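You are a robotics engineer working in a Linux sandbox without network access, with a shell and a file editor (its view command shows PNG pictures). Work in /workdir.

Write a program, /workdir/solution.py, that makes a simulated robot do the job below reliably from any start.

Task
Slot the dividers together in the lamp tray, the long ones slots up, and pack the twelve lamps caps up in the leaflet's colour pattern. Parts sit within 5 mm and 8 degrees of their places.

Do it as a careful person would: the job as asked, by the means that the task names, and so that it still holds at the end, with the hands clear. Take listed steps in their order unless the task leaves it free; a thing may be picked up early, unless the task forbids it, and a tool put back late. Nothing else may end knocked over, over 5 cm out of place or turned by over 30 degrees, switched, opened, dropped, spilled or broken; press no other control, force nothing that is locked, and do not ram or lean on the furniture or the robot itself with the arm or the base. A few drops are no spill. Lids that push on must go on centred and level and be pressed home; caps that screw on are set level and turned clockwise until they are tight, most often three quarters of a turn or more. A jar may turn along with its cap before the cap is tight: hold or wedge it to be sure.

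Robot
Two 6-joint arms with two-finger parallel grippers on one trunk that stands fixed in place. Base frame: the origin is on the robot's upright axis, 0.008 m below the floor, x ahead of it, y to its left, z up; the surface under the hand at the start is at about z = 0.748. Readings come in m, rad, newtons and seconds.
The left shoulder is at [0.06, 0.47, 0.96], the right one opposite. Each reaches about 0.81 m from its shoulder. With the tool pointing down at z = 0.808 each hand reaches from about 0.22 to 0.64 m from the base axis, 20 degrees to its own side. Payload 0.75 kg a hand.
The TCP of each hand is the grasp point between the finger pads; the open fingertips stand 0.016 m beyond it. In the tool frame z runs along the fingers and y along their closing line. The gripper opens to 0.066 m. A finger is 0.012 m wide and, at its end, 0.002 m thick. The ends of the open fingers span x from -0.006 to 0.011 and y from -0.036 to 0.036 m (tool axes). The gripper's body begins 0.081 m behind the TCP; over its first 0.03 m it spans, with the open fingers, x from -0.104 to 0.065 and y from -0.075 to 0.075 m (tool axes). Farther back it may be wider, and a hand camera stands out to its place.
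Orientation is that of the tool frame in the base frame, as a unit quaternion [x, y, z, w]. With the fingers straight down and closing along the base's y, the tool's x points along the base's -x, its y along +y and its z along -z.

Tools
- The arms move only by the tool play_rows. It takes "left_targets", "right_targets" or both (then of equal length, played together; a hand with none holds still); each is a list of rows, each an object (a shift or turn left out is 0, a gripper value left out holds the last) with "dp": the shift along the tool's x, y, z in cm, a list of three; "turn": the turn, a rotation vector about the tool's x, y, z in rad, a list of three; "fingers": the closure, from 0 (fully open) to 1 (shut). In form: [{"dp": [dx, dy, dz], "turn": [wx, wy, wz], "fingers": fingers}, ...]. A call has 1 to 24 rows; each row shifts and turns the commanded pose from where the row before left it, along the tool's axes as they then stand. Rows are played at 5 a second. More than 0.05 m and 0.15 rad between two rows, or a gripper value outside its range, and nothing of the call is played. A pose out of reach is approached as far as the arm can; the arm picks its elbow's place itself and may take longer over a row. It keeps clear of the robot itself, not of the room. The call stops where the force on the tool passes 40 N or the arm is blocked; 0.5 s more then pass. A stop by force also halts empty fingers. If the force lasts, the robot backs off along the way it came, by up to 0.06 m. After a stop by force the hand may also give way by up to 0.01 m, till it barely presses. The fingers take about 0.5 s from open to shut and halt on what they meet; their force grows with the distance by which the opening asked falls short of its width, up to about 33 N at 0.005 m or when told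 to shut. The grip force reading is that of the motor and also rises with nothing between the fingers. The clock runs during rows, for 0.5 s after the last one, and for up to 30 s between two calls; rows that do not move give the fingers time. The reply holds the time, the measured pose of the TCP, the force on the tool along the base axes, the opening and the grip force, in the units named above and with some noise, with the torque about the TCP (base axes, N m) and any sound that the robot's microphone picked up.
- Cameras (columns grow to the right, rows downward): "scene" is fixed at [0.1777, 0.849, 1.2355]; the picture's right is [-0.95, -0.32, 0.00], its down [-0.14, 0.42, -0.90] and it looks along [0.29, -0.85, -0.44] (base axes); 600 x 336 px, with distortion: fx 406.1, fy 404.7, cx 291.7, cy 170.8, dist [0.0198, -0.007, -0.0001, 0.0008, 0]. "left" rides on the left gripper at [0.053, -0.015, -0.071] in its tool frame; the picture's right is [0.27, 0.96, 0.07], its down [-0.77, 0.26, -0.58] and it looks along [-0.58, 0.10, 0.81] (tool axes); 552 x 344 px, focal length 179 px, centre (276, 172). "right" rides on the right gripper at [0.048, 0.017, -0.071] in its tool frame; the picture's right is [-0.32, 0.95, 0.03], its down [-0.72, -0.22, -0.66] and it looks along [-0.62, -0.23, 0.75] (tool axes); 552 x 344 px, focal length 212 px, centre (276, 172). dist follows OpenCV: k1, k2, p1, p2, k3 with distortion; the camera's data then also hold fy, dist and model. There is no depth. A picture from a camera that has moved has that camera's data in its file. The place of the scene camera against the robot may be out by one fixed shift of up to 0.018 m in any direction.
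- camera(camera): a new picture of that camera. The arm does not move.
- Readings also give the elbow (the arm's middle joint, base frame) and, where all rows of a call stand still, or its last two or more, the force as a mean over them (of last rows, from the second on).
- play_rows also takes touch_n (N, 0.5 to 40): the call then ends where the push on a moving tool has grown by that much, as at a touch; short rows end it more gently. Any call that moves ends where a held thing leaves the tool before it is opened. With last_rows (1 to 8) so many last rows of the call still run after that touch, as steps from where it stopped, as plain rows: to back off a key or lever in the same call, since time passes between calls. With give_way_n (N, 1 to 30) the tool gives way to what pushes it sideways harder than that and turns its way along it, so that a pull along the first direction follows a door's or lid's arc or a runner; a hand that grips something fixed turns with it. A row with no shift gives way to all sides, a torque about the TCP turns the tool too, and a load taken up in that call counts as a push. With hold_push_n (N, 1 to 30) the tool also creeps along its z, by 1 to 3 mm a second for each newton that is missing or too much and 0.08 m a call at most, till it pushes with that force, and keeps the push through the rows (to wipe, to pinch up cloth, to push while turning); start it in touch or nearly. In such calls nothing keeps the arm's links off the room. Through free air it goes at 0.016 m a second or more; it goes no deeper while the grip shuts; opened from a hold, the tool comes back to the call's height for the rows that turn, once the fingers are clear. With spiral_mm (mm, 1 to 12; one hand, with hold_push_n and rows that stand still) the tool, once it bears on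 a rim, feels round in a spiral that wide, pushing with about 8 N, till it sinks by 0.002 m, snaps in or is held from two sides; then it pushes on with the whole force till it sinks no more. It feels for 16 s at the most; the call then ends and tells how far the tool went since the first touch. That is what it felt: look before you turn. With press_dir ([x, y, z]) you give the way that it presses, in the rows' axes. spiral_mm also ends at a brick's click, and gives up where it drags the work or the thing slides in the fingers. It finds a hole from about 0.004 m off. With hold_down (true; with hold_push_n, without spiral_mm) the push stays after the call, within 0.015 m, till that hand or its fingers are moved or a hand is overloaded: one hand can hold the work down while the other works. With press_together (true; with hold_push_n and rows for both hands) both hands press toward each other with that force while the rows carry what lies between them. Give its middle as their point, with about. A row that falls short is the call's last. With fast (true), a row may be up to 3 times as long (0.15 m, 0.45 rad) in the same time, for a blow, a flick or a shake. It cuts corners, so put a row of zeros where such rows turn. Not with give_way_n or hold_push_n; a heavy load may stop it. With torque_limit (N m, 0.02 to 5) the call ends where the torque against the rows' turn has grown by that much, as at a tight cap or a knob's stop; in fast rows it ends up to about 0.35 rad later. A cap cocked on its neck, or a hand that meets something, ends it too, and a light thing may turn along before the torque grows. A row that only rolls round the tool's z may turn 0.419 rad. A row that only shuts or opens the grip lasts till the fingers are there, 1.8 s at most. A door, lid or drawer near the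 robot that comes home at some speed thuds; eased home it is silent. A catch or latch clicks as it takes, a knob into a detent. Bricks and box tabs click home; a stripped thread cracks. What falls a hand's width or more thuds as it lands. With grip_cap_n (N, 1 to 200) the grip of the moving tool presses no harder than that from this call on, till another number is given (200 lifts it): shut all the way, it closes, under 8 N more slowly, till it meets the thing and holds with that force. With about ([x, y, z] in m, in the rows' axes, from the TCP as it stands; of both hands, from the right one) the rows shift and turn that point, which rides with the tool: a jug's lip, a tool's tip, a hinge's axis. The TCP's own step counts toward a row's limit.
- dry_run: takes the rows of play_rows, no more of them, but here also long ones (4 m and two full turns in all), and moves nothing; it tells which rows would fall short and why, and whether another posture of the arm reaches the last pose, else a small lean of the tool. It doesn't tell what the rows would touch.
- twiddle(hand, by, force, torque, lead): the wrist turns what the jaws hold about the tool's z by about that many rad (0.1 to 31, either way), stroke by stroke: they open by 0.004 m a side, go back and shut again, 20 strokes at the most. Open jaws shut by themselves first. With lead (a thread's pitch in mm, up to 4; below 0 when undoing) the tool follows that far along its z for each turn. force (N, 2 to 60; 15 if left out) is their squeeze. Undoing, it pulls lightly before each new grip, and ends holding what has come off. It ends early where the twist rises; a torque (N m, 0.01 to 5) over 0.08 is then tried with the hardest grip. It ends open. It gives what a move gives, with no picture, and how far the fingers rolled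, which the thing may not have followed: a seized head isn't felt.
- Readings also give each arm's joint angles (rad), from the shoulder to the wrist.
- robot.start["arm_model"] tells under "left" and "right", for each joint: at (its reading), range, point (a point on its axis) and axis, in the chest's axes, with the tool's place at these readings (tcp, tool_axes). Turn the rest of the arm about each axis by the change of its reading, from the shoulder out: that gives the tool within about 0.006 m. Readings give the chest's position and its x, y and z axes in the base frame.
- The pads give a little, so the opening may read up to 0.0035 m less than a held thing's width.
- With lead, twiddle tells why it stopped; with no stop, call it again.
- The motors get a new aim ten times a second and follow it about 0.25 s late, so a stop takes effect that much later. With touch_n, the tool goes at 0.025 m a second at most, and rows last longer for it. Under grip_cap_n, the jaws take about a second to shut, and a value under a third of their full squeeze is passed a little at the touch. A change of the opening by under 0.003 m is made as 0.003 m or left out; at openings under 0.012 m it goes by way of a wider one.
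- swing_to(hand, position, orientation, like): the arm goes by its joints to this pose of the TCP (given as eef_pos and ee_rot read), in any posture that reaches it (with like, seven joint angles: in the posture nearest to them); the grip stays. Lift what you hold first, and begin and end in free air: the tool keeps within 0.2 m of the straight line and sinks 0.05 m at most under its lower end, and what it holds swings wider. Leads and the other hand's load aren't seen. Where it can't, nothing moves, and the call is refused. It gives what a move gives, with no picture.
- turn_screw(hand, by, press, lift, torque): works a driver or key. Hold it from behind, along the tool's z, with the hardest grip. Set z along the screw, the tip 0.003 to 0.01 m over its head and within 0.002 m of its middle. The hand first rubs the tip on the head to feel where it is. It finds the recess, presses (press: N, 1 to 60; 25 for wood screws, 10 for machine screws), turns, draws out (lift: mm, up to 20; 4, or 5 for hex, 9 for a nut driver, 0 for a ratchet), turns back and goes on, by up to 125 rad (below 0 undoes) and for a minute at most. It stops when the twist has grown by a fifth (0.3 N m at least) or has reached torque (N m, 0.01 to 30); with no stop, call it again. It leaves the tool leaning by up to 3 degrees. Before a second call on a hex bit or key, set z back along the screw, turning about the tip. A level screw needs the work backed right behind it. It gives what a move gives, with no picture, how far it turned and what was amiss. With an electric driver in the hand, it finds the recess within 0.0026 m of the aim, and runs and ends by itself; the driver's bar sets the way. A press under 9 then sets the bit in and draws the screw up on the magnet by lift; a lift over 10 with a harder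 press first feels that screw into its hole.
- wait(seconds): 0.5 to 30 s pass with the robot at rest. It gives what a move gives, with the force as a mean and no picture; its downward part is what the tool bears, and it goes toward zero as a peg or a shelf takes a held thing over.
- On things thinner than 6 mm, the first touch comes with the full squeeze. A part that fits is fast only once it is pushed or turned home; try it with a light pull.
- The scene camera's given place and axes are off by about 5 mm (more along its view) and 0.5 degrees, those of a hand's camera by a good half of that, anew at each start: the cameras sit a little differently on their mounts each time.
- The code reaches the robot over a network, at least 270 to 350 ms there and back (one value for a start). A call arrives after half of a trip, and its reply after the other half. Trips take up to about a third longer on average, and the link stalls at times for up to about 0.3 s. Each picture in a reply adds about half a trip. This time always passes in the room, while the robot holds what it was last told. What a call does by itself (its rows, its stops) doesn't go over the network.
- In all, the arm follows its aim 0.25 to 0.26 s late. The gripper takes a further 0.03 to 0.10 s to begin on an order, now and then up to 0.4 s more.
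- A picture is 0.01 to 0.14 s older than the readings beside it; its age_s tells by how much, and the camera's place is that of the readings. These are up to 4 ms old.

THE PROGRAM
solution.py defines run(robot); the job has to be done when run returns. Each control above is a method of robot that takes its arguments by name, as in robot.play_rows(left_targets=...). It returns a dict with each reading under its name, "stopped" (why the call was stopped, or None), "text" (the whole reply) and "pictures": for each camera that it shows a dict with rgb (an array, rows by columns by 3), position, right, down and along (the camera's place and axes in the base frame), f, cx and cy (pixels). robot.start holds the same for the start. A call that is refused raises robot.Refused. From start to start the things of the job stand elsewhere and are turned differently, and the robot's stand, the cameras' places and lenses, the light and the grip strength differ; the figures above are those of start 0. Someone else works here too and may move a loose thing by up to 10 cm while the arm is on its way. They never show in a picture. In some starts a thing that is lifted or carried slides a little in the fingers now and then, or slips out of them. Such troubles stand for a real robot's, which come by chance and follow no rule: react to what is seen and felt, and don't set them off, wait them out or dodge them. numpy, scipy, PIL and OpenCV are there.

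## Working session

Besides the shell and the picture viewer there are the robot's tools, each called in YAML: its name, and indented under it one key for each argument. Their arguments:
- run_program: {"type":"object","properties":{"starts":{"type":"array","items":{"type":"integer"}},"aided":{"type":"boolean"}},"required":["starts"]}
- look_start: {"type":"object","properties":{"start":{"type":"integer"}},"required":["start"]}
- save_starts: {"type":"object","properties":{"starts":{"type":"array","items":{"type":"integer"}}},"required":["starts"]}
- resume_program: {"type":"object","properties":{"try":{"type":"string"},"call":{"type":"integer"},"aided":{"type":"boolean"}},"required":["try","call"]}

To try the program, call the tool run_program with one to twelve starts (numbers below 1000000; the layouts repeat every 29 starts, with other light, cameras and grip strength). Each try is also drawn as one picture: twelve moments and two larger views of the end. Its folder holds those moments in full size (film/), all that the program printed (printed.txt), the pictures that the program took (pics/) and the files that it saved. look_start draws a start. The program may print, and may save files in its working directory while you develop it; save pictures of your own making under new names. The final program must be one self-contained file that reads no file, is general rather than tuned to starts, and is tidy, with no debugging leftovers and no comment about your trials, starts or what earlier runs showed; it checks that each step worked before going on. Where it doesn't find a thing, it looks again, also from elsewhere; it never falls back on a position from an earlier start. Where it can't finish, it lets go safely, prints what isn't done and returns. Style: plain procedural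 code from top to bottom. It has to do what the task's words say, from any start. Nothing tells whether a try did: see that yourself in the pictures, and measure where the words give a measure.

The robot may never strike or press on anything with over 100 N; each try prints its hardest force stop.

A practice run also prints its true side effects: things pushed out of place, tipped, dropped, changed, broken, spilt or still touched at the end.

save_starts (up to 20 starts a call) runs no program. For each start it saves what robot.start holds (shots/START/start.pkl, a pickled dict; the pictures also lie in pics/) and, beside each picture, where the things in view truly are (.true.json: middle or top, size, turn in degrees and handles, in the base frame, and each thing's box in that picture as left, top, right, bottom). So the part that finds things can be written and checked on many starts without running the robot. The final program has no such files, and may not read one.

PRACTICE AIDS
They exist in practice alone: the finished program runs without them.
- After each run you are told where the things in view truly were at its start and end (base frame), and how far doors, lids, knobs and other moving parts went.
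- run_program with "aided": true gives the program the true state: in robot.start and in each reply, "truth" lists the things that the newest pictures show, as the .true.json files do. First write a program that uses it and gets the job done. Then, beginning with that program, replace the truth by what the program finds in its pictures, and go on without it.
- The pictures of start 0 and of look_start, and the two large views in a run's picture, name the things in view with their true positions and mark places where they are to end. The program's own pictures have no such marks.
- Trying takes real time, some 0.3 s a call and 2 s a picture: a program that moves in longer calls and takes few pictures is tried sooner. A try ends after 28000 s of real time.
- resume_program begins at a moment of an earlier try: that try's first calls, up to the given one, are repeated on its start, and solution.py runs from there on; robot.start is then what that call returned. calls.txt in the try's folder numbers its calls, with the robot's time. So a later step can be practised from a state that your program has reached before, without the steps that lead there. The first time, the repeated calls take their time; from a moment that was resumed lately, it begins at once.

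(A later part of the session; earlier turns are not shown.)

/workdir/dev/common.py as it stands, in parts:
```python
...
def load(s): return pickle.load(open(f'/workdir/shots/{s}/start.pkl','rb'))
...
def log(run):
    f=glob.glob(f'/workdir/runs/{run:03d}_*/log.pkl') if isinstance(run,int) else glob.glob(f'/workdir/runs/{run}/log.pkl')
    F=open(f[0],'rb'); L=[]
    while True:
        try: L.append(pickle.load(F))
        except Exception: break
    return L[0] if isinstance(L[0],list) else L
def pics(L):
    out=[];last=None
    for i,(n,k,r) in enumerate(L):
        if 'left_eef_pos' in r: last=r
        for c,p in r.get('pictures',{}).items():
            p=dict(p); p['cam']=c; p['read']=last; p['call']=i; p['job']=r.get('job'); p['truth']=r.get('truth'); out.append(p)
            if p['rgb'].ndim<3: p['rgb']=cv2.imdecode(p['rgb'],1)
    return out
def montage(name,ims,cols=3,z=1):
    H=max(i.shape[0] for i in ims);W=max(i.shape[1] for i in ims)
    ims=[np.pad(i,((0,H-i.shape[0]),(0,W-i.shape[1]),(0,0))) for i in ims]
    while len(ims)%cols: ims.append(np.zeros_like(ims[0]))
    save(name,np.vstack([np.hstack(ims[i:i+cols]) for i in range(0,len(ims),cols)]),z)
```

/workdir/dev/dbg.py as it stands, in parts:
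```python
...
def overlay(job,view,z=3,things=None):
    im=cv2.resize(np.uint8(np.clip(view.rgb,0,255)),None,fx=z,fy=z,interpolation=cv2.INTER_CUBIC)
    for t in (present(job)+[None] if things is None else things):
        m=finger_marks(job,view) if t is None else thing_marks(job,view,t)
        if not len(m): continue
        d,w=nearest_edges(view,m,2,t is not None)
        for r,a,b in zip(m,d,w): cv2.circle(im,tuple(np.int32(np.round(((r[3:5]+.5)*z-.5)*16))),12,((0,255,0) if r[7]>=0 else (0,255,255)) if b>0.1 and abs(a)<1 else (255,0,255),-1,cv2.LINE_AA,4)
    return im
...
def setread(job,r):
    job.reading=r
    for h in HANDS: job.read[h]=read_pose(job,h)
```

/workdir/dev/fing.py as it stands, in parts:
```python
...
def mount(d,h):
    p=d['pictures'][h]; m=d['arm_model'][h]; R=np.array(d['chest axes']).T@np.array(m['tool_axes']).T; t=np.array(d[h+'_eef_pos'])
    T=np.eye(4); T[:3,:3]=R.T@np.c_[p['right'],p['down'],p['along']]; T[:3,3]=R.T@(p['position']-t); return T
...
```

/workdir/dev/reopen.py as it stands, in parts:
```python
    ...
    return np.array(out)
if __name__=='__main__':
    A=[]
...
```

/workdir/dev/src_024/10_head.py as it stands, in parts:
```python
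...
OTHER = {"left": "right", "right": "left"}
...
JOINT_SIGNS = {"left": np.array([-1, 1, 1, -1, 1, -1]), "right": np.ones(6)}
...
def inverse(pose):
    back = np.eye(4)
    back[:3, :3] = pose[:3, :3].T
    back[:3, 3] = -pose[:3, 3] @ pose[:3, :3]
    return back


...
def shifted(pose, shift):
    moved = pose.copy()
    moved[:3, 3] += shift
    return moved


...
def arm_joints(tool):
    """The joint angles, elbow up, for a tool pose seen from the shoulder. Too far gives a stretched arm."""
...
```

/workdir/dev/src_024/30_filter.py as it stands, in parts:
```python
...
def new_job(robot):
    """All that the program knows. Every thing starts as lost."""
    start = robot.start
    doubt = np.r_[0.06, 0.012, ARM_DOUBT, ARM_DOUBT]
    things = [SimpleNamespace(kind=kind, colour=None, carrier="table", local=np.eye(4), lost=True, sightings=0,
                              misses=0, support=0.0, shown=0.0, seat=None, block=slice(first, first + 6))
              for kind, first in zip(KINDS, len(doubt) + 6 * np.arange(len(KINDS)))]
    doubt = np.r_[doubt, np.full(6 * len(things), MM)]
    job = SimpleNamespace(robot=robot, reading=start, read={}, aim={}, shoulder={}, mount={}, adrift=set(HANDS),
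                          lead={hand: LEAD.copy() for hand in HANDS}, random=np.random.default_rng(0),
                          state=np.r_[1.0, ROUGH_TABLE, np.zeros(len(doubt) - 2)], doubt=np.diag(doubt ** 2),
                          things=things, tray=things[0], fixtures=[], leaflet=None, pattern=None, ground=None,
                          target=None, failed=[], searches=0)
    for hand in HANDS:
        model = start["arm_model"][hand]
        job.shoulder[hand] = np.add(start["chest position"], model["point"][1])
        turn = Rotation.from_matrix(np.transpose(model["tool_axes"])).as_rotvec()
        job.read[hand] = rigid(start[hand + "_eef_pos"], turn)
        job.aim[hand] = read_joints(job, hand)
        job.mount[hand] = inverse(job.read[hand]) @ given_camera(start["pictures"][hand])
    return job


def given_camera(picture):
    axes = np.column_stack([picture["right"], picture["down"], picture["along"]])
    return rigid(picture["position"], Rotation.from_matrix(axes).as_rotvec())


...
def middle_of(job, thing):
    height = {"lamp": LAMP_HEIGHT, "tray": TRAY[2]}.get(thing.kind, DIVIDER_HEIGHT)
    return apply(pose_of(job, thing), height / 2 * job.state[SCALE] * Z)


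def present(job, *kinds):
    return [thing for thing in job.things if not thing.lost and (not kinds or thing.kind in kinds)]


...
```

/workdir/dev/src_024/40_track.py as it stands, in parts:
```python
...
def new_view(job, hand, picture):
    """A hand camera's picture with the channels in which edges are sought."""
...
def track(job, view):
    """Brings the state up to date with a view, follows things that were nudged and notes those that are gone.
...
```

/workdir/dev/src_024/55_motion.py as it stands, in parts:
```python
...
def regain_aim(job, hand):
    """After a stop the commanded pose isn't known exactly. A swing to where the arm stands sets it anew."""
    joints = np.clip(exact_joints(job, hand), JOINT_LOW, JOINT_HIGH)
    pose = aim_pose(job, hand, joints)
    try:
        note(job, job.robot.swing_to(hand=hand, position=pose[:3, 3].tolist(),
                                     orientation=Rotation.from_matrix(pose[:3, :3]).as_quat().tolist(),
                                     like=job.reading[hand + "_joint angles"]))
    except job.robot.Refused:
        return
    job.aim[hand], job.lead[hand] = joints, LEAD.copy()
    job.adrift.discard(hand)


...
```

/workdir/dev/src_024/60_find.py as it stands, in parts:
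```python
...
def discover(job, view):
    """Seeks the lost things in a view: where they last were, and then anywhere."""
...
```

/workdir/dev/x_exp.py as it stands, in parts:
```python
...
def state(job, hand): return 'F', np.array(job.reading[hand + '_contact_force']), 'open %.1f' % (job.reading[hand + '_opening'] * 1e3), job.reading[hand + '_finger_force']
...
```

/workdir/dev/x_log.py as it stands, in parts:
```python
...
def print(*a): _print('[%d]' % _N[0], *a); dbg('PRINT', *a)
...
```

View /workdir/view/a.png

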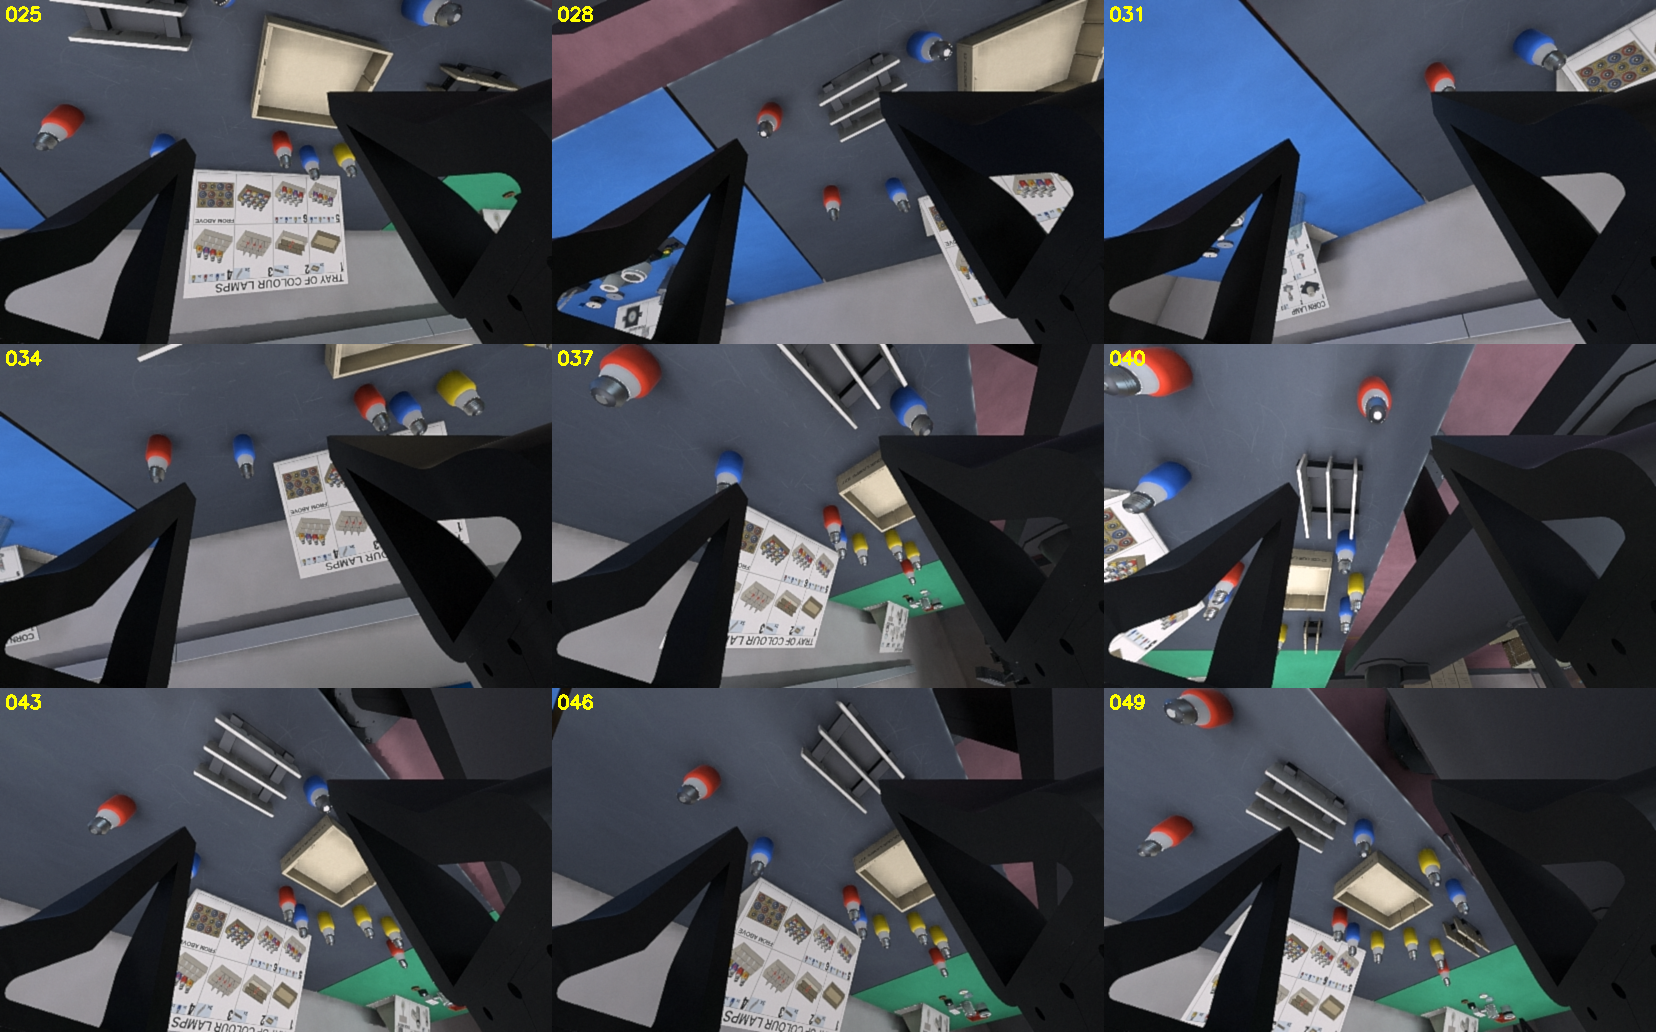

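run_program:
  starts: [127,128]

```text
start 127: the program ran to its end; ended at 1039 s after 547 calls; force stops 0; side effects: none; picture: runs/025_start127/film.png
truly, at the start (base frame, m): lamp tray middle [0.428, 0.06, 0.755], turned -84.0 degrees; long divider middle [0.327, 0.398, 0.762], turned -83.0 degrees; long divider middle [0.367, 0.403, 0.762], turned -83.0 degrees; short divider middle [0.36, -0.236, 0.762], turned 102.0 degrees; short divider middle [0.399, -0.228, 0.762], turned -79.0 degrees; short divider middle [0.438, -0.22, 0.762], turned 102.0 degrees; red lamp middle [0.376, -0.402, 0.781], turned 79.0 degrees; blue lamp middle [0.345, -0.117, 0.781], turned 133.0 degrees; yellow lamp middle [0.576, 0.218, 0.781], turned -87.0 degrees; red lamp middle [0.507, 0.54, 0.781], turned 23.0 degrees; blue lamp middle [0.277, 0.169, 0.781], turned 98.0 degrees; yellow lamp middle [0.487, 0.276, 0.781], turned 16.0 degrees; red lamp middle [0.577, 0.05, 0.781], turned -33.0 degrees; blue lamp middle [0.603, 0.131, 0.781], turned -100.0 degrees; yellow lamp middle [0.282, 0.036, 0.781], turned 157.0 degrees; red lamp middle [0.613, -0.352, 0.781], turned 175.0 degrees
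truly, at the end (base frame, m): lamp tray middle [0.43, 0.062, 0.755], turned -84.0 degrees; long divider middle [0.454, 0.065, 0.761], turned -84.0 degrees; long divider middle [0.405, 0.06, 0.761], turned -84.0 degrees; short divider middle [0.435, 0.013, 0.761], turned -175.0 degrees; short divider middle [0.43, 0.062, 0.761], turned -175.0 degrees; short divider middle [0.425, 0.111, 0.761], turned 6.0 degrees; red lamp middle [0.374, 0.132, 0.785], turned 25.0 degrees; blue lamp middle [0.381, 0.081, 0.785], turned 139.0 degrees; yellow lamp middle [0.487, -0.006, 0.785], turned -111.0 degrees; red lamp middle [0.39, -0.017, 0.785], turned -15.0 degrees; blue lamp middle [0.424, 0.135, 0.785], turned -151.0 degrees; yellow lamp middle [0.427, 0.087, 0.785], turned 97.0 degrees; red lamp middle [0.433, 0.038, 0.785], turned -57.0 degrees; blue lamp middle [0.438, -0.011, 0.785], turned -123.0 degrees; yellow lamp middle [0.384, 0.031, 0.785], turned 178.0 degrees; red lamp middle [0.476, 0.091, 0.785], turned 123.0 degrees
[69] Setback: the long divider didn't go into its place
[547] Done: the dividers are slotted together and the lamps stand in the leaflet's pattern.

start 128: the program ran to its end; ended at 1077 s after 557 calls; force stops 3, the hardest at 40 N; side effects: none; picture: runs/025_start128/film.png
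truly, at the start (base frame, m): lamp tray middle [0.509, -0.029, 0.755], turned -68.0 degrees; long divider middle [0.29, 0.253, 0.762], turned -74.0 degrees; long divider middle [0.327, 0.264, 0.762], turned -74.0 degrees; short divider middle [0.297, -0.361, 0.762], turned 97.0 degrees; short divider middle [0.335, -0.356, 0.762], turned 97.0 degrees; short divider middle [0.374, -0.351, 0.762], turned 97.0 degrees; red lamp middle [0.53, -0.262, 0.78], turned -49.0 degrees; blue lamp middle [0.382, 0.326, 0.78], turned 166.0 degrees; yellow lamp middle [0.583, 0.151, 0.78], turned -77.0 degrees; red lamp middle [0.44, 0.189, 0.78], turned 112.0 degrees; blue lamp middle [0.651, 0.309, 0.78], turned 14.0 degrees; yellow lamp middle [0.345, -0.107, 0.78], turned 84.0 degrees; red lamp middle [0.448, -0.414, 0.78], turned 166.0 degrees; blue lamp middle [0.59, 0.246, 0.78], turned -161.0 degrees; yellow lamp middle [0.51, -0.189, 0.78], turned -179.0 degrees; red lamp middle [0.507, -0.354, 0.78], turned 63.0 degrees
truly, at the end (base frame, m): lamp tray middle [0.508, -0.031, 0.755], turned -68.0 degrees; long divider middle [0.531, -0.022, 0.761], turned -68.0 degrees; long divider middle [0.486, -0.039, 0.761], turned 112.0 degrees; short divider middle [0.508, -0.03, 0.761], turned 22.0 degrees; short divider middle [0.49, 0.014, 0.761], turned -158.0 degrees; short divider middle [0.526, -0.075, 0.761], turned -158.0 degrees; red lamp middle [0.544, 0.009, 0.784], turned -41.0 degrees; blue lamp middle [0.453, -0.025, 0.784], turned 39.0 degrees; yellow lamp middle [0.498, -0.007, 0.784], turned -83.0 degrees; red lamp middle [0.52, -0.053, 0.784], turned -15.0 degrees; blue lamp middle [0.563, -0.034, 0.784], turned 22.0 degrees; yellow lamp middle [0.473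, -0.072, 0.784], turned 108.0 degrees; red lamp middle [0.491, -0.116, 0.784], turned 145.0 degrees; blue lamp middle [0.481, 0.034, 0.784], turned -167.0 degrees; yellow lamp middle [0.579, -0.079, 0.784], turned 114.0 degrees; red lamp middle [0.437, 0.017, 0.784], turned 162.0 degrees
[409] Setback: the right arm stopped: stopped in row 3 (right hand): the force on the tool passed its limit at 40 N (the readings are from after the stop); the commanded pose is now the measured one
[411] Setback: the right arm stopped: stopped in row 3 (right hand): the force on the tool passed its limit at 40 N (the readings are from after the stop); the commanded pose is now the measured one
[412] Setback: the right arm stopped: stopped in row 3 (right hand): the force on the tool passed its limit at 40 N (the readings are from after the stop); the commanded pose is now the measured one
[557] Done: the dividers are slotted together and the lamps stand in the leaflet's pattern.
```

```bash
cd /workdir/dev; cat src/55_motion.py; cat > replay.py <<'E'
from dbg import *
import sys,os
def replay(run,logged,upto=20):
    L=log(logged); start=L[0][2]; job=new_job(SimpleNamespace(start=start)); P=pics(L)
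    parked={OTHER[p['cam']]:p['read'] for p in P[3:15]}
    for f in sorted(glob.glob(f'/workdir/runs/{run}/pics/*.png'))[3:3+upto]:
        p=json.load(open(f[:-3]+'json')); p['rgb']=cv2.imread(f)[...,::-1].copy(); hand=f[:-4].split('_')[-1]
        r=dict(parked[OTHER[hand]]); T=given_camera(p)@inverse(job.mount[hand])
        r[hand+'_eef_pos']=T[:3,3]; r[hand+'_ee_rot']=Rotation.from_matrix(T[:3,:3]).as_quat()
        r[hand+'_joint angles']=np.insert(arm_joints(shifted(T,-job.shoulder[hand]))*JOINT_SIGNS[hand],2,0)
        setread(job,r); yield job,os.path.basename(f),new_view(job,hand,p)
if __name__=='__main__':
    ims=[]
    for job,n,v in replay(*sys.argv[1:3]):
        ok=track(job,v)
        if ok: discover(job,v)
        print(n,ok,''.join('%x'%len(present(job,k)) for k in('tray','long','short','lamp')),'scale %.3f table %.4f'%tuple(job.state[:2]),[(np.round(middle_of(job,t)*1e3),round(t.support,2),int(t.shown),t.sightings) for t in present(job,'short','long')])
        ims.append(overlay(job,v,1))
    montage('a.png',ims[6:15],3,1)
E
python3 replay.py 024_start127 025_start127 | sed 's/array//g;s/np.float64//g'
```

```text
# ---------------------------------------------------------------- moving the arms

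LEVERS = np.array([0.7, 0.7, 0.45, 0.27, 0.27, 0.27])  # about how far a radian of each joint counts


class Setback(Exception):
    """A step didn't go as planned."""


def note(job, reply):
    job.reading = reply
    for hand in HANDS:
        job.read[hand] = read_pose(job, hand)


def aim_pose(job, hand, joints):
    return shifted(arm_frames(joints)[-1], job.shoulder[hand])


def exact_joints(job, hand):
    """The joint readings, freed of their noise by the steadier reading of the tool's position."""
    joints = read_joints(job, hand)
    frames = arm_frames(joints)
    tcp = frames[-1][:3, 3]
    slopes = [np.cross(frame[:3, axis], tcp - frame[:3, 3]) for frame, axis in zip(frames, (2, 1, 1, 2, 1, 2))]
    return joints + (job.read[hand][:3, 3] - job.shoulder[hand] - tcp) @ np.linalg.pinv(slopes)


def play(job, hand, rows, **options):
    for first in range(0, len(rows), 24):
        note(job, job.robot.play_rows(**{hand + "_targets": rows[first:first + 24]}, **options))
        if job.reading["stopped"] or "out of reach" in job.reading["text"]:
            job.aim[hand] = exact_joints(job, hand)
            job.adrift.add(hand)
            raise Setback(f"the {hand} arm stopped: {job.reading['stopped'] or 'out of reach'}")


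def rows_between(start, end):
    step = step_between(start, end)
    count = int(max(norm(step[:3]) / 0.049, norm(step[3:]) / 0.148)) + 1
    turn = step[3:] / count
    return [{"dp": (100 * step[:3] / count @ rigid(turn=k * turn)[:3, :3]).tolist(), "turn": turn.tolist()}
            for k in range(count)]


def lead_scale(joints):
    """The shoulder's friction grows with the arm's reach."""
    return np.r_[1, max(norm(arm_frames(joints)[4][:2, 3]), 0.2), np.ones(4)]


def follow(job, hand, path, rest=0, opening=None, free=True):
    """Moves through these motor angles. The aim runs ahead of each joint by as much as friction holds it back.

    In free air, the lag that is left at the end of the move refines that figure.
    """
    at, ways, each = exact_joints(job, hand), np.full(6, -1), np.arange(6)
    rows = []
    for joints in path:
        moving = np.abs(joints - at) > 0.0005 / LEVERS
        ways, at = np.where(moving, joints > at, ways), np.where(moving, joints, at)
        aim = np.clip(joints + job.lead[hand][ways, each] * lead_scale(joints), JOINT_LOW - 0.08, JOINT_HIGH + 0.02)
        aim = np.where(moving, aim, job.aim[hand])
        rows += rows_between(aim_pose(job, hand, job.aim[hand]), aim_pose(job, hand, aim))
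        job.aim[hand] = aim
    if opening is not None:
        rows[0]["fingers"] = 1 - opening / FULL_OPENING
    play(job, hand, rows + [{}] * rest)
    if free:
        lag = (job.aim[hand] - exact_joints(job, hand)) / lead_scale(at)
        for way, joint in zip(ways[ways >= 0], each[ways >= 0]):
            job.lead[hand][way, joint] += 0.25 * np.clip(lag[joint] - job.lead[hand][way, joint], -0.015, 0.015)


def path_through(job, hand, poses, stride):
    """Motor angles from where the arm is through these poses, about a stride apart."""
    corners = np.array([exact_joints(job, hand)] + [motor_joints(job, hand, pose) for pose in poses])
    corners[1:] = np.clip(corners[1:], JOINT_LOW, JOINT_HIGH)
    fine = np.vstack([np.linspace(a, b, 2 + int(norm((b - a) * LEVERS) / 0.05)) for a, b in zip(corners, corners[1:])])
    tools = [arm_frames(joints)[-1] for joints in fine]
    steps = np.array([step_between(a, b) for a, b in zip(tools, tools[1:])])
    walked = np.r_[0, np.cumsum(np.maximum(norm(steps[:, :3]), 0.28 * norm(steps[:, 3:])) + 1e-9)]
    stops = np.linspace(0, walked[-1], 2 + int(walked[-1] / stride))[1:]
    return np.column_stack([np.interp(stops, walked, column) for column in fine.T])


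def regain_aim(job, hand):
    """After a stop the commanded pose isn't known exactly. A swing to where the arm stands sets it anew."""
    joints = np.clip(exact_joints(job, hand), JOINT_LOW, JOINT_HIGH)
    pose = aim_pose(job, hand, joints)
    try:
        note(job, job.robot.swing_to(hand=hand, position=pose[:3, 3].tolist(),
                                     orientation=Rotation.from_matrix(pose[:3, :3]).as_quat().tolist(),
                                     like=job.reading[hand + "_joint angles"]))
    except job.robot.Refused:
        return
    job.aim[hand], job.lead[hand] = joints, LEAD.copy()
    job.adrift.discard(hand)


def is_near(pose, other, distance):
    step = step_between(pose, other)
    return norm(step[:3]) + 0.08 * norm(step[3:]) < distance


def hovering(job, hand, tool):
    """The pose over this one in which the hand and its load are above the standing lamps."""
    return column_over(job, hand, tool, lift_needed(job, tool, moving_points(job, hand)))[-1]


def travel(job, hand, goal, opening=None):
    """Takes the tool up, over everything that stands on the table, and down to a pose."""
    if is_near(tool_pose(job, hand), goal, 15 * MM) and (
            opening is None or abs(job.reading[hand + "_opening"] - opening) < 3 * MM):
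        return
    load, points = held_by(job, hand), moving_points(job, hand)
    droop = 0.03 if load and load.kind != "lamp" else 0.0  # A divider may swivel in the fingers.
    if hand in job.adrift and lift_needed(job, tool_pose(job, hand), points) < 0:
        regain_aim(job, hand)
    room = room_of(job, [load]) + arm_solids(job, OTHER[hand])
    best = -np.inf, None
    for extra, stretch in ((0, STRETCH), (0.03, STRETCH), (0.02, 0.5), (0.07, 0.55), (0.05, 0.42)):
        up, down = (column_over(job, hand, end, lift_needed(job, end, points) + droop + extra)
                    for end in (tool_pose(job, hand), goal))
        tops = [up[-1], drawn_in(job, hand, up[-1], stretch), drawn_in(job, hand, down[-1], stretch), down[-1]]
        corners = [np.clip(motor_joints(job, hand, top), JOINT_LOW, JOINT_HIGH) for top in tops]
        across = [true_frames(job, hand, joints)[-1] for a, b in zip(corners, corners[1:])
                  for joints in np.linspace(a, b, 1 + int(norm((b - a) * LEVERS) / 0.02))]
        margin = clearance(room, swept(across, points))
        if margin > best[0] + MM:
            best = margin, up[1:] + tops[1:3] + down[::-1]
        if margin > 20 * MM:
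            break
    follow(job, hand, path_through(job, hand, best[1], 0.036), 2, opening)


def slide_to(job, hand, goal, stride=12 * MM, free=True):
    """Takes the tool straight to a pose nearby."""
    start = tool_pose(job, hand)
    step = step_between(start, goal)
    shares = np.linspace(0, 1, 2 + int(norm(step[:3]) / (10 * MM)))[1:]
    line = [drawn_in(job, hand, nudged(start, share * step), STRETCH + 1.5 * MM) for share in shares]
    follow(job, hand, path_through(job, hand, line, stride), 1, free=free)


def settle(job, hand, goal, points, level, upward):
    """Corrects the tool's pose until these points of it are this near to where the goal has them."""
    for tries in range(8):
        error = apply(tool_pose(job, hand), points) - apply(goal, points)
        height = error[:, 2].mean()
        miss = max(norm(error[:, :2]).max() / level, abs(height) / upward)
        if miss < 1 + 0.12 * tries:
            return
        boost = 1.5 * MM * tries * (height < -upward)  # The shoulder sticks on the way up.
        slide_to(job, hand, shifted(goal, (np.clip(height, -upward / 3, upward / 3) + boost) * Z))
    raise Setback(f"the {hand} hand doesn't get to its place")


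def rise(job, hand):
    """Lifts the hand and what it holds above the standing lamps."""
    tool = tool_pose(job, hand)
    lift = lift_needed(job, tool, moving_points(job, hand))
    if lift > 10 * MM:
        follow(job, hand, path_through(job, hand, column_over(job, hand, tool, lift)[1:], 16 * MM), 1)


def set_fingers(job, hand, opening, **options):
    play(job, hand, [{"fingers": 1 - opening / FULL_OPENING}, {}], **options)


def upright_tool(hand, position, turn=0.0):
    return rigid(position, SIDE[hand] * turn * Z) @ rigid(turn=np.pi * Y)


def park(job, hand):
    """Takes a hand out of the other's way."""
    goal = upright_tool(hand, [0.33, SIDE[hand] * 0.46, job.state[TABLE] + 0.27], -0.5)
    if not is_near(tool_pose(job, hand), goal, 0.06):
        travel(job, hand, goal)
006_left.png True 1108 scale 0.944 table 0.7375 [(([ 352., -214.,  767.]), (0.84), 44, 0)]
009_left.png True 1209 scale 0.941 table 0.7383 [(([ 352., -211.,  768.]), 0.0, 0, 0), (([329., 396., 769.]), (0.92), 89, 0)]
012_left.png True 120a scale 0.940 table 0.7385 [(([ 352., -210.,  768.]), 0.0, 0, 0), (([329., 396., 769.]), 0.0, 0, 0)]
015_left.png True 120b scale 0.941 table 0.7358 [(([ 352., -212.,  766.]), 0.0, 0, 0), (([329., 395., 767.]), 0.0, 0, 0)]
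018_left.png True 120c scale 0.942 table 0.7345 [(([ 353., -212.,  764.]), 0.0, 0, 0), (([330., 396., 766.]), 0.0, 0, 0)]
021_left.png True 120c scale 0.943 table 0.7341 [(([ 354., -212.,  764.]), 0.0, 0, 0), (([330., 396., 765.]), (0.92), 116, 1)]
025_right.png True 121c scale 0.943 table 0.7339 [(([ 355., -211.,  764.]), 0.0, 0, 0), (([330., 397., 765.]), (0.9), 26, 2), (([ 438., -222.,  763.]), (0.94), 102, 0)]
028_right.png True 121c scale 0.941 table 0.7332 [(([ 358., -209.,  763.]), (0.65), 93, 1), (([331., 397., 764.]), 0.0, 0, 2), (([ 442., -220.,  762.]), (0.95), 38, 1)]
031_right.png True 121c scale 0.941 table 0.7337 [(([ 358., -209.,  764.]), 0.0, 0, 1), (([331., 398., 765.]), 0.0, 0, 2), (([ 441., -220.,  763.]), 0.0, 0, 1)]
034_right.png True 121c scale 0.941 table 0.7335 [(([ 358., -209.,  763.]), 0.0, 0, 1), (([331., 398., 764.]), 0.0, 0, 2), (([ 441., -219.,  763.]), (0.98), 24, 2)]
037_right.png True 121c scale 0.941 table 0.7336 [(([ 358., -209.,  763.]), (0.55), 46, 1), (([331., 398., 765.]), 0.0, 0, 2), (([ 441., -220.,  762.]), (0.94), 89, 3)]
040_right.png True 122c scale 0.941 table 0.7339 [(([ 359., -208.,  763.]), (0.3), 63, 1), (([329., 398., 765.]), (0.84), 22, 3), (([ 442., -218.,  763.]), (0.83), 45, 4), (([ 403., -226.,  764.]), (1.0), 52, 0)]
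043_right.png True 122c scale 0.941 table 0.7340 [(([ 359., -208.,  764.]), (0.73), 99, 2), (([329., 398., 765.]), 0.0, 0, 3), (([ 442., -218.,  763.]), (0.94), 78, 5), (([ 403., -226.,  764.]), (0.93), 82, 1)]
046_right.png True 122c scale 0.941 table 0.7339 [(([ 359., -208.,  764.]), (0.84), 67, 3), (([329., 398., 765.]), 0.0, 0, 3), (([ 442., -218.,  763.]), (0.93), 75, 6), (([ 403., -226.,  764.]), (1.0), 56, 2)]
049_right.png True 122c scale 0.940 table 0.7343 [(([ 358., -208.,  764.]), (0.75), 92, 4), (([328., 398., 765.]), (0.8), 37, 4), (([ 442., -218.,  763.]), (0.9), 50, 7), (([ 402., -225.,  764.]), (0.89), 79, 3)]
052_right.png True 122c scale 0.940 table 0.7343 [(([ 358., -208.,  764.]), (0.67), 60, 5), (([328., 398., 765.]), 0.0, 0, 4), (([ 442., -218.,  763.]), (0.93), 97, 8), (([ 402., -226.,  764.]), (0.94), 89, 4)]
056_left.png True 122c scale 0.940 table 0.7342 [(([ 359., -208.,  764.]), (0.76), 30, 6), (([329., 398., 765.]), 0.0, 0, 4), (([ 442., -218.,  763.]), (0.97), 27, 9), (([ 403., -226.,  764.]), (0.9), 34, 5)]
059_left.png True 122c scale 0.940 table 0.7341 [(([ 359., -208.,  764.]), (0.65), 22, 7), (([329., 398., 765.]), 0.0, 0, 4), (([ 442., -218.,  763.]), (0.8), 1, 9), (([ 403., -226.,  764.]), (0.82), 13, 6)]
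063_right.png True 122c scale 0.940 table 0.7341 [(([ 359., -209.,  764.]), (0.55), 48, 7), (([329., 398., 765.]), 0.0, 0, 4), (([ 442., -218.,  763.]), (1.0), 68, 10), (([ 403., -226.,  764.]), (0.94), 63, 7)]
067_left.png True 122c scale 0.940 table 0.7341 [(([ 359., -209.,  764.]), 0.0, 0, 7), (([329., 398., 765.]), 0.0, 0, 4), (([ 442., -218.,  763.]), 0.0, 0, 10), (([ 403., -226.,  764.]), 0.0, 0, 7)]
```

```bash
cd /workdir/dev; cat > t_127.py <<'E'
from replay import *
ims=[]
for job,n,v in replay('024_start127','025_start127',14):
    if track(job,v): discover(job,v)
    if n[:3] in('006','046'): ims.append(overlay(job,v,2))
montage('a.png',ims,1,1)
E
python3 t_127.py; sed -n '/^\[39[0-9] /,/^\[43[0-9] /p' ../runs/025_start128/out.txt | cut -c1-220
```

```text
[390 786]   look l confirm 0.6s o37.8 tray 1.00/107 it 0.94/59 tilt 0.0 pad [ -0.9  -5.2 131.9] ang -40.8 low#17 0.22/31
[390 786] END [2.3 0.  0. ] tray [513. -27.] empty 7
[390 786] MOVE blue lamp #13 right  margin 8.2 tilt 16 [333.6 102.  823.6] [541.3 -92.9 826.9]
[393 797]   look r look_at 0.7s o65.9 tray 1.00/222 it 0.93/52 tilt 0.0 pad [-28.3 -87.8 239.6] ang -17.1
[396 802]   look r close_in 0.6s o48.0 tray 1.00/132 it 0.99/100 tilt 0.0 pad [ -3.   -2.1 110.3] ang -15.4
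[397 804]    settle 1 [3.  2.1 6.9] -> [1.9 1.1 6.4]
[399 806]   look r close_in 0.5s o48.0 tray 1.00/105 it 0.95/118 tilt 0.0 pad [-1.9 -1.4 77.9] ang -15.5
[404 814]    settle 5 [1.9 1.3 3.3] -> [0.9 0.6 1.5]
[406 816]   look r pick_up 0.6s o23.0 tray 0.99/113 it 0.98/106 tilt 0.8 pad [-1.3 -1.9 80.7] ang -16.7
[408 820]   look r pick_up 0.7s o22.9 tray 1.00/115 it 0.97/105 tilt 0.8 pad [-1.6 -2.2 81.3] ang -16.7
[409 820]    !! stopped in row 3 (right hand): the force on the tool passed its limit at 40 N (the readings are from after the stop); the commanded pose is now the measured one []
[409 822] PRINT Setback: the right arm stopped: stopped in row 3 (right hand): the force on the tool passed its limit at 40 N (the readings are from after the stop); the commanded pose is now the measured one
[409 822] MOVE blue lamp #13 right  margin 9.0 tilt 17 held [539.  -95.  827.1]
[411 824]    !! stopped in row 3 (right hand): the force on the tool passed its limit at 40 N (the readings are from after the stop); the commanded pose is now the measured one []
[411 825] PRINT Setback: the right arm stopped: stopped in row 3 (right hand): the force on the tool passed its limit at 40 N (the readings are from after the stop); the commanded pose is now the measured one
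[411 825] MOVE blue lamp #13 right  margin 9.0 tilt 17 held [539.  -95.  827.1]
[412 825]    !! stopped in row 3 (right hand): the force on the tool passed its limit at 40 N (the readings are from after the stop); the commanded pose is now the measured one []
[412 826] PRINT Setback: the right arm stopped: stopped in row 3 (right hand): the force on the tool passed its limit at 40 N (the readings are from after the stop); the commanded pose is now the measured one
[412 826] MOVE blue lamp #13 right  margin 9.0 tilt 17 held [539.  -95.  827.1]
[415 830]   look r watch 0.7s o22.9 tray 1.00/153 it 0.91/104 tilt 0.6 pad [-1.5 -2.  81.2] ang -16.6
[417 833]   look r watch 0.6s o22.9 tray 1.00/173 it 0.93/104 tilt 0.2 pad [-1.4 -1.8 80.8] ang -16.6
[419 837]    settle 2 [ 0.   2.1 -2.7] -> [ 1.  -0.1  2.3]
[420 838]    down [-1.2  0.6 -3.9] F [3.1 1.5 5.3]
[421 840]    down [ 0.5 -0.  -2.5] F [4.3 4.4 6.3]
[422 842]    down [ 0.1 -0.9  0.2] F [0.3 1.5 7.1]
[423 842]   look r watch 0.6s o22.9 tray 1.00/177 it 0.91/64 tilt 0.1 pad [-1.5 -2.  81. ] ang -16.6
[426 847]   look r confirm 0.4s o37.9 tray 1.00/199 it 0.93/68 tilt 0.0 pad [ -2.   -4.6 133.2] ang -16.2
[426 847] END [0.7 0.  0. ] tray [512.8 -27.1] empty 6
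[426 847] MOVE blue lamp #9 left  margin 9.0 tilt 16 [591.3 250.2 823.6] [485.5  39.2 826.9]
[429 855]   look l look_at 0.5s o65.8 tray 1.00/141 it 0.97/55 tilt 0.0 pad [-40.2  29.5 248.5] ang -8.2
[432 860]   look l close_in 0.2s o47.8 tray 0.00/0 it 0.98/110 tilt 0.0 pad [  1.7  -0.3 113.2] ang -15.7
```

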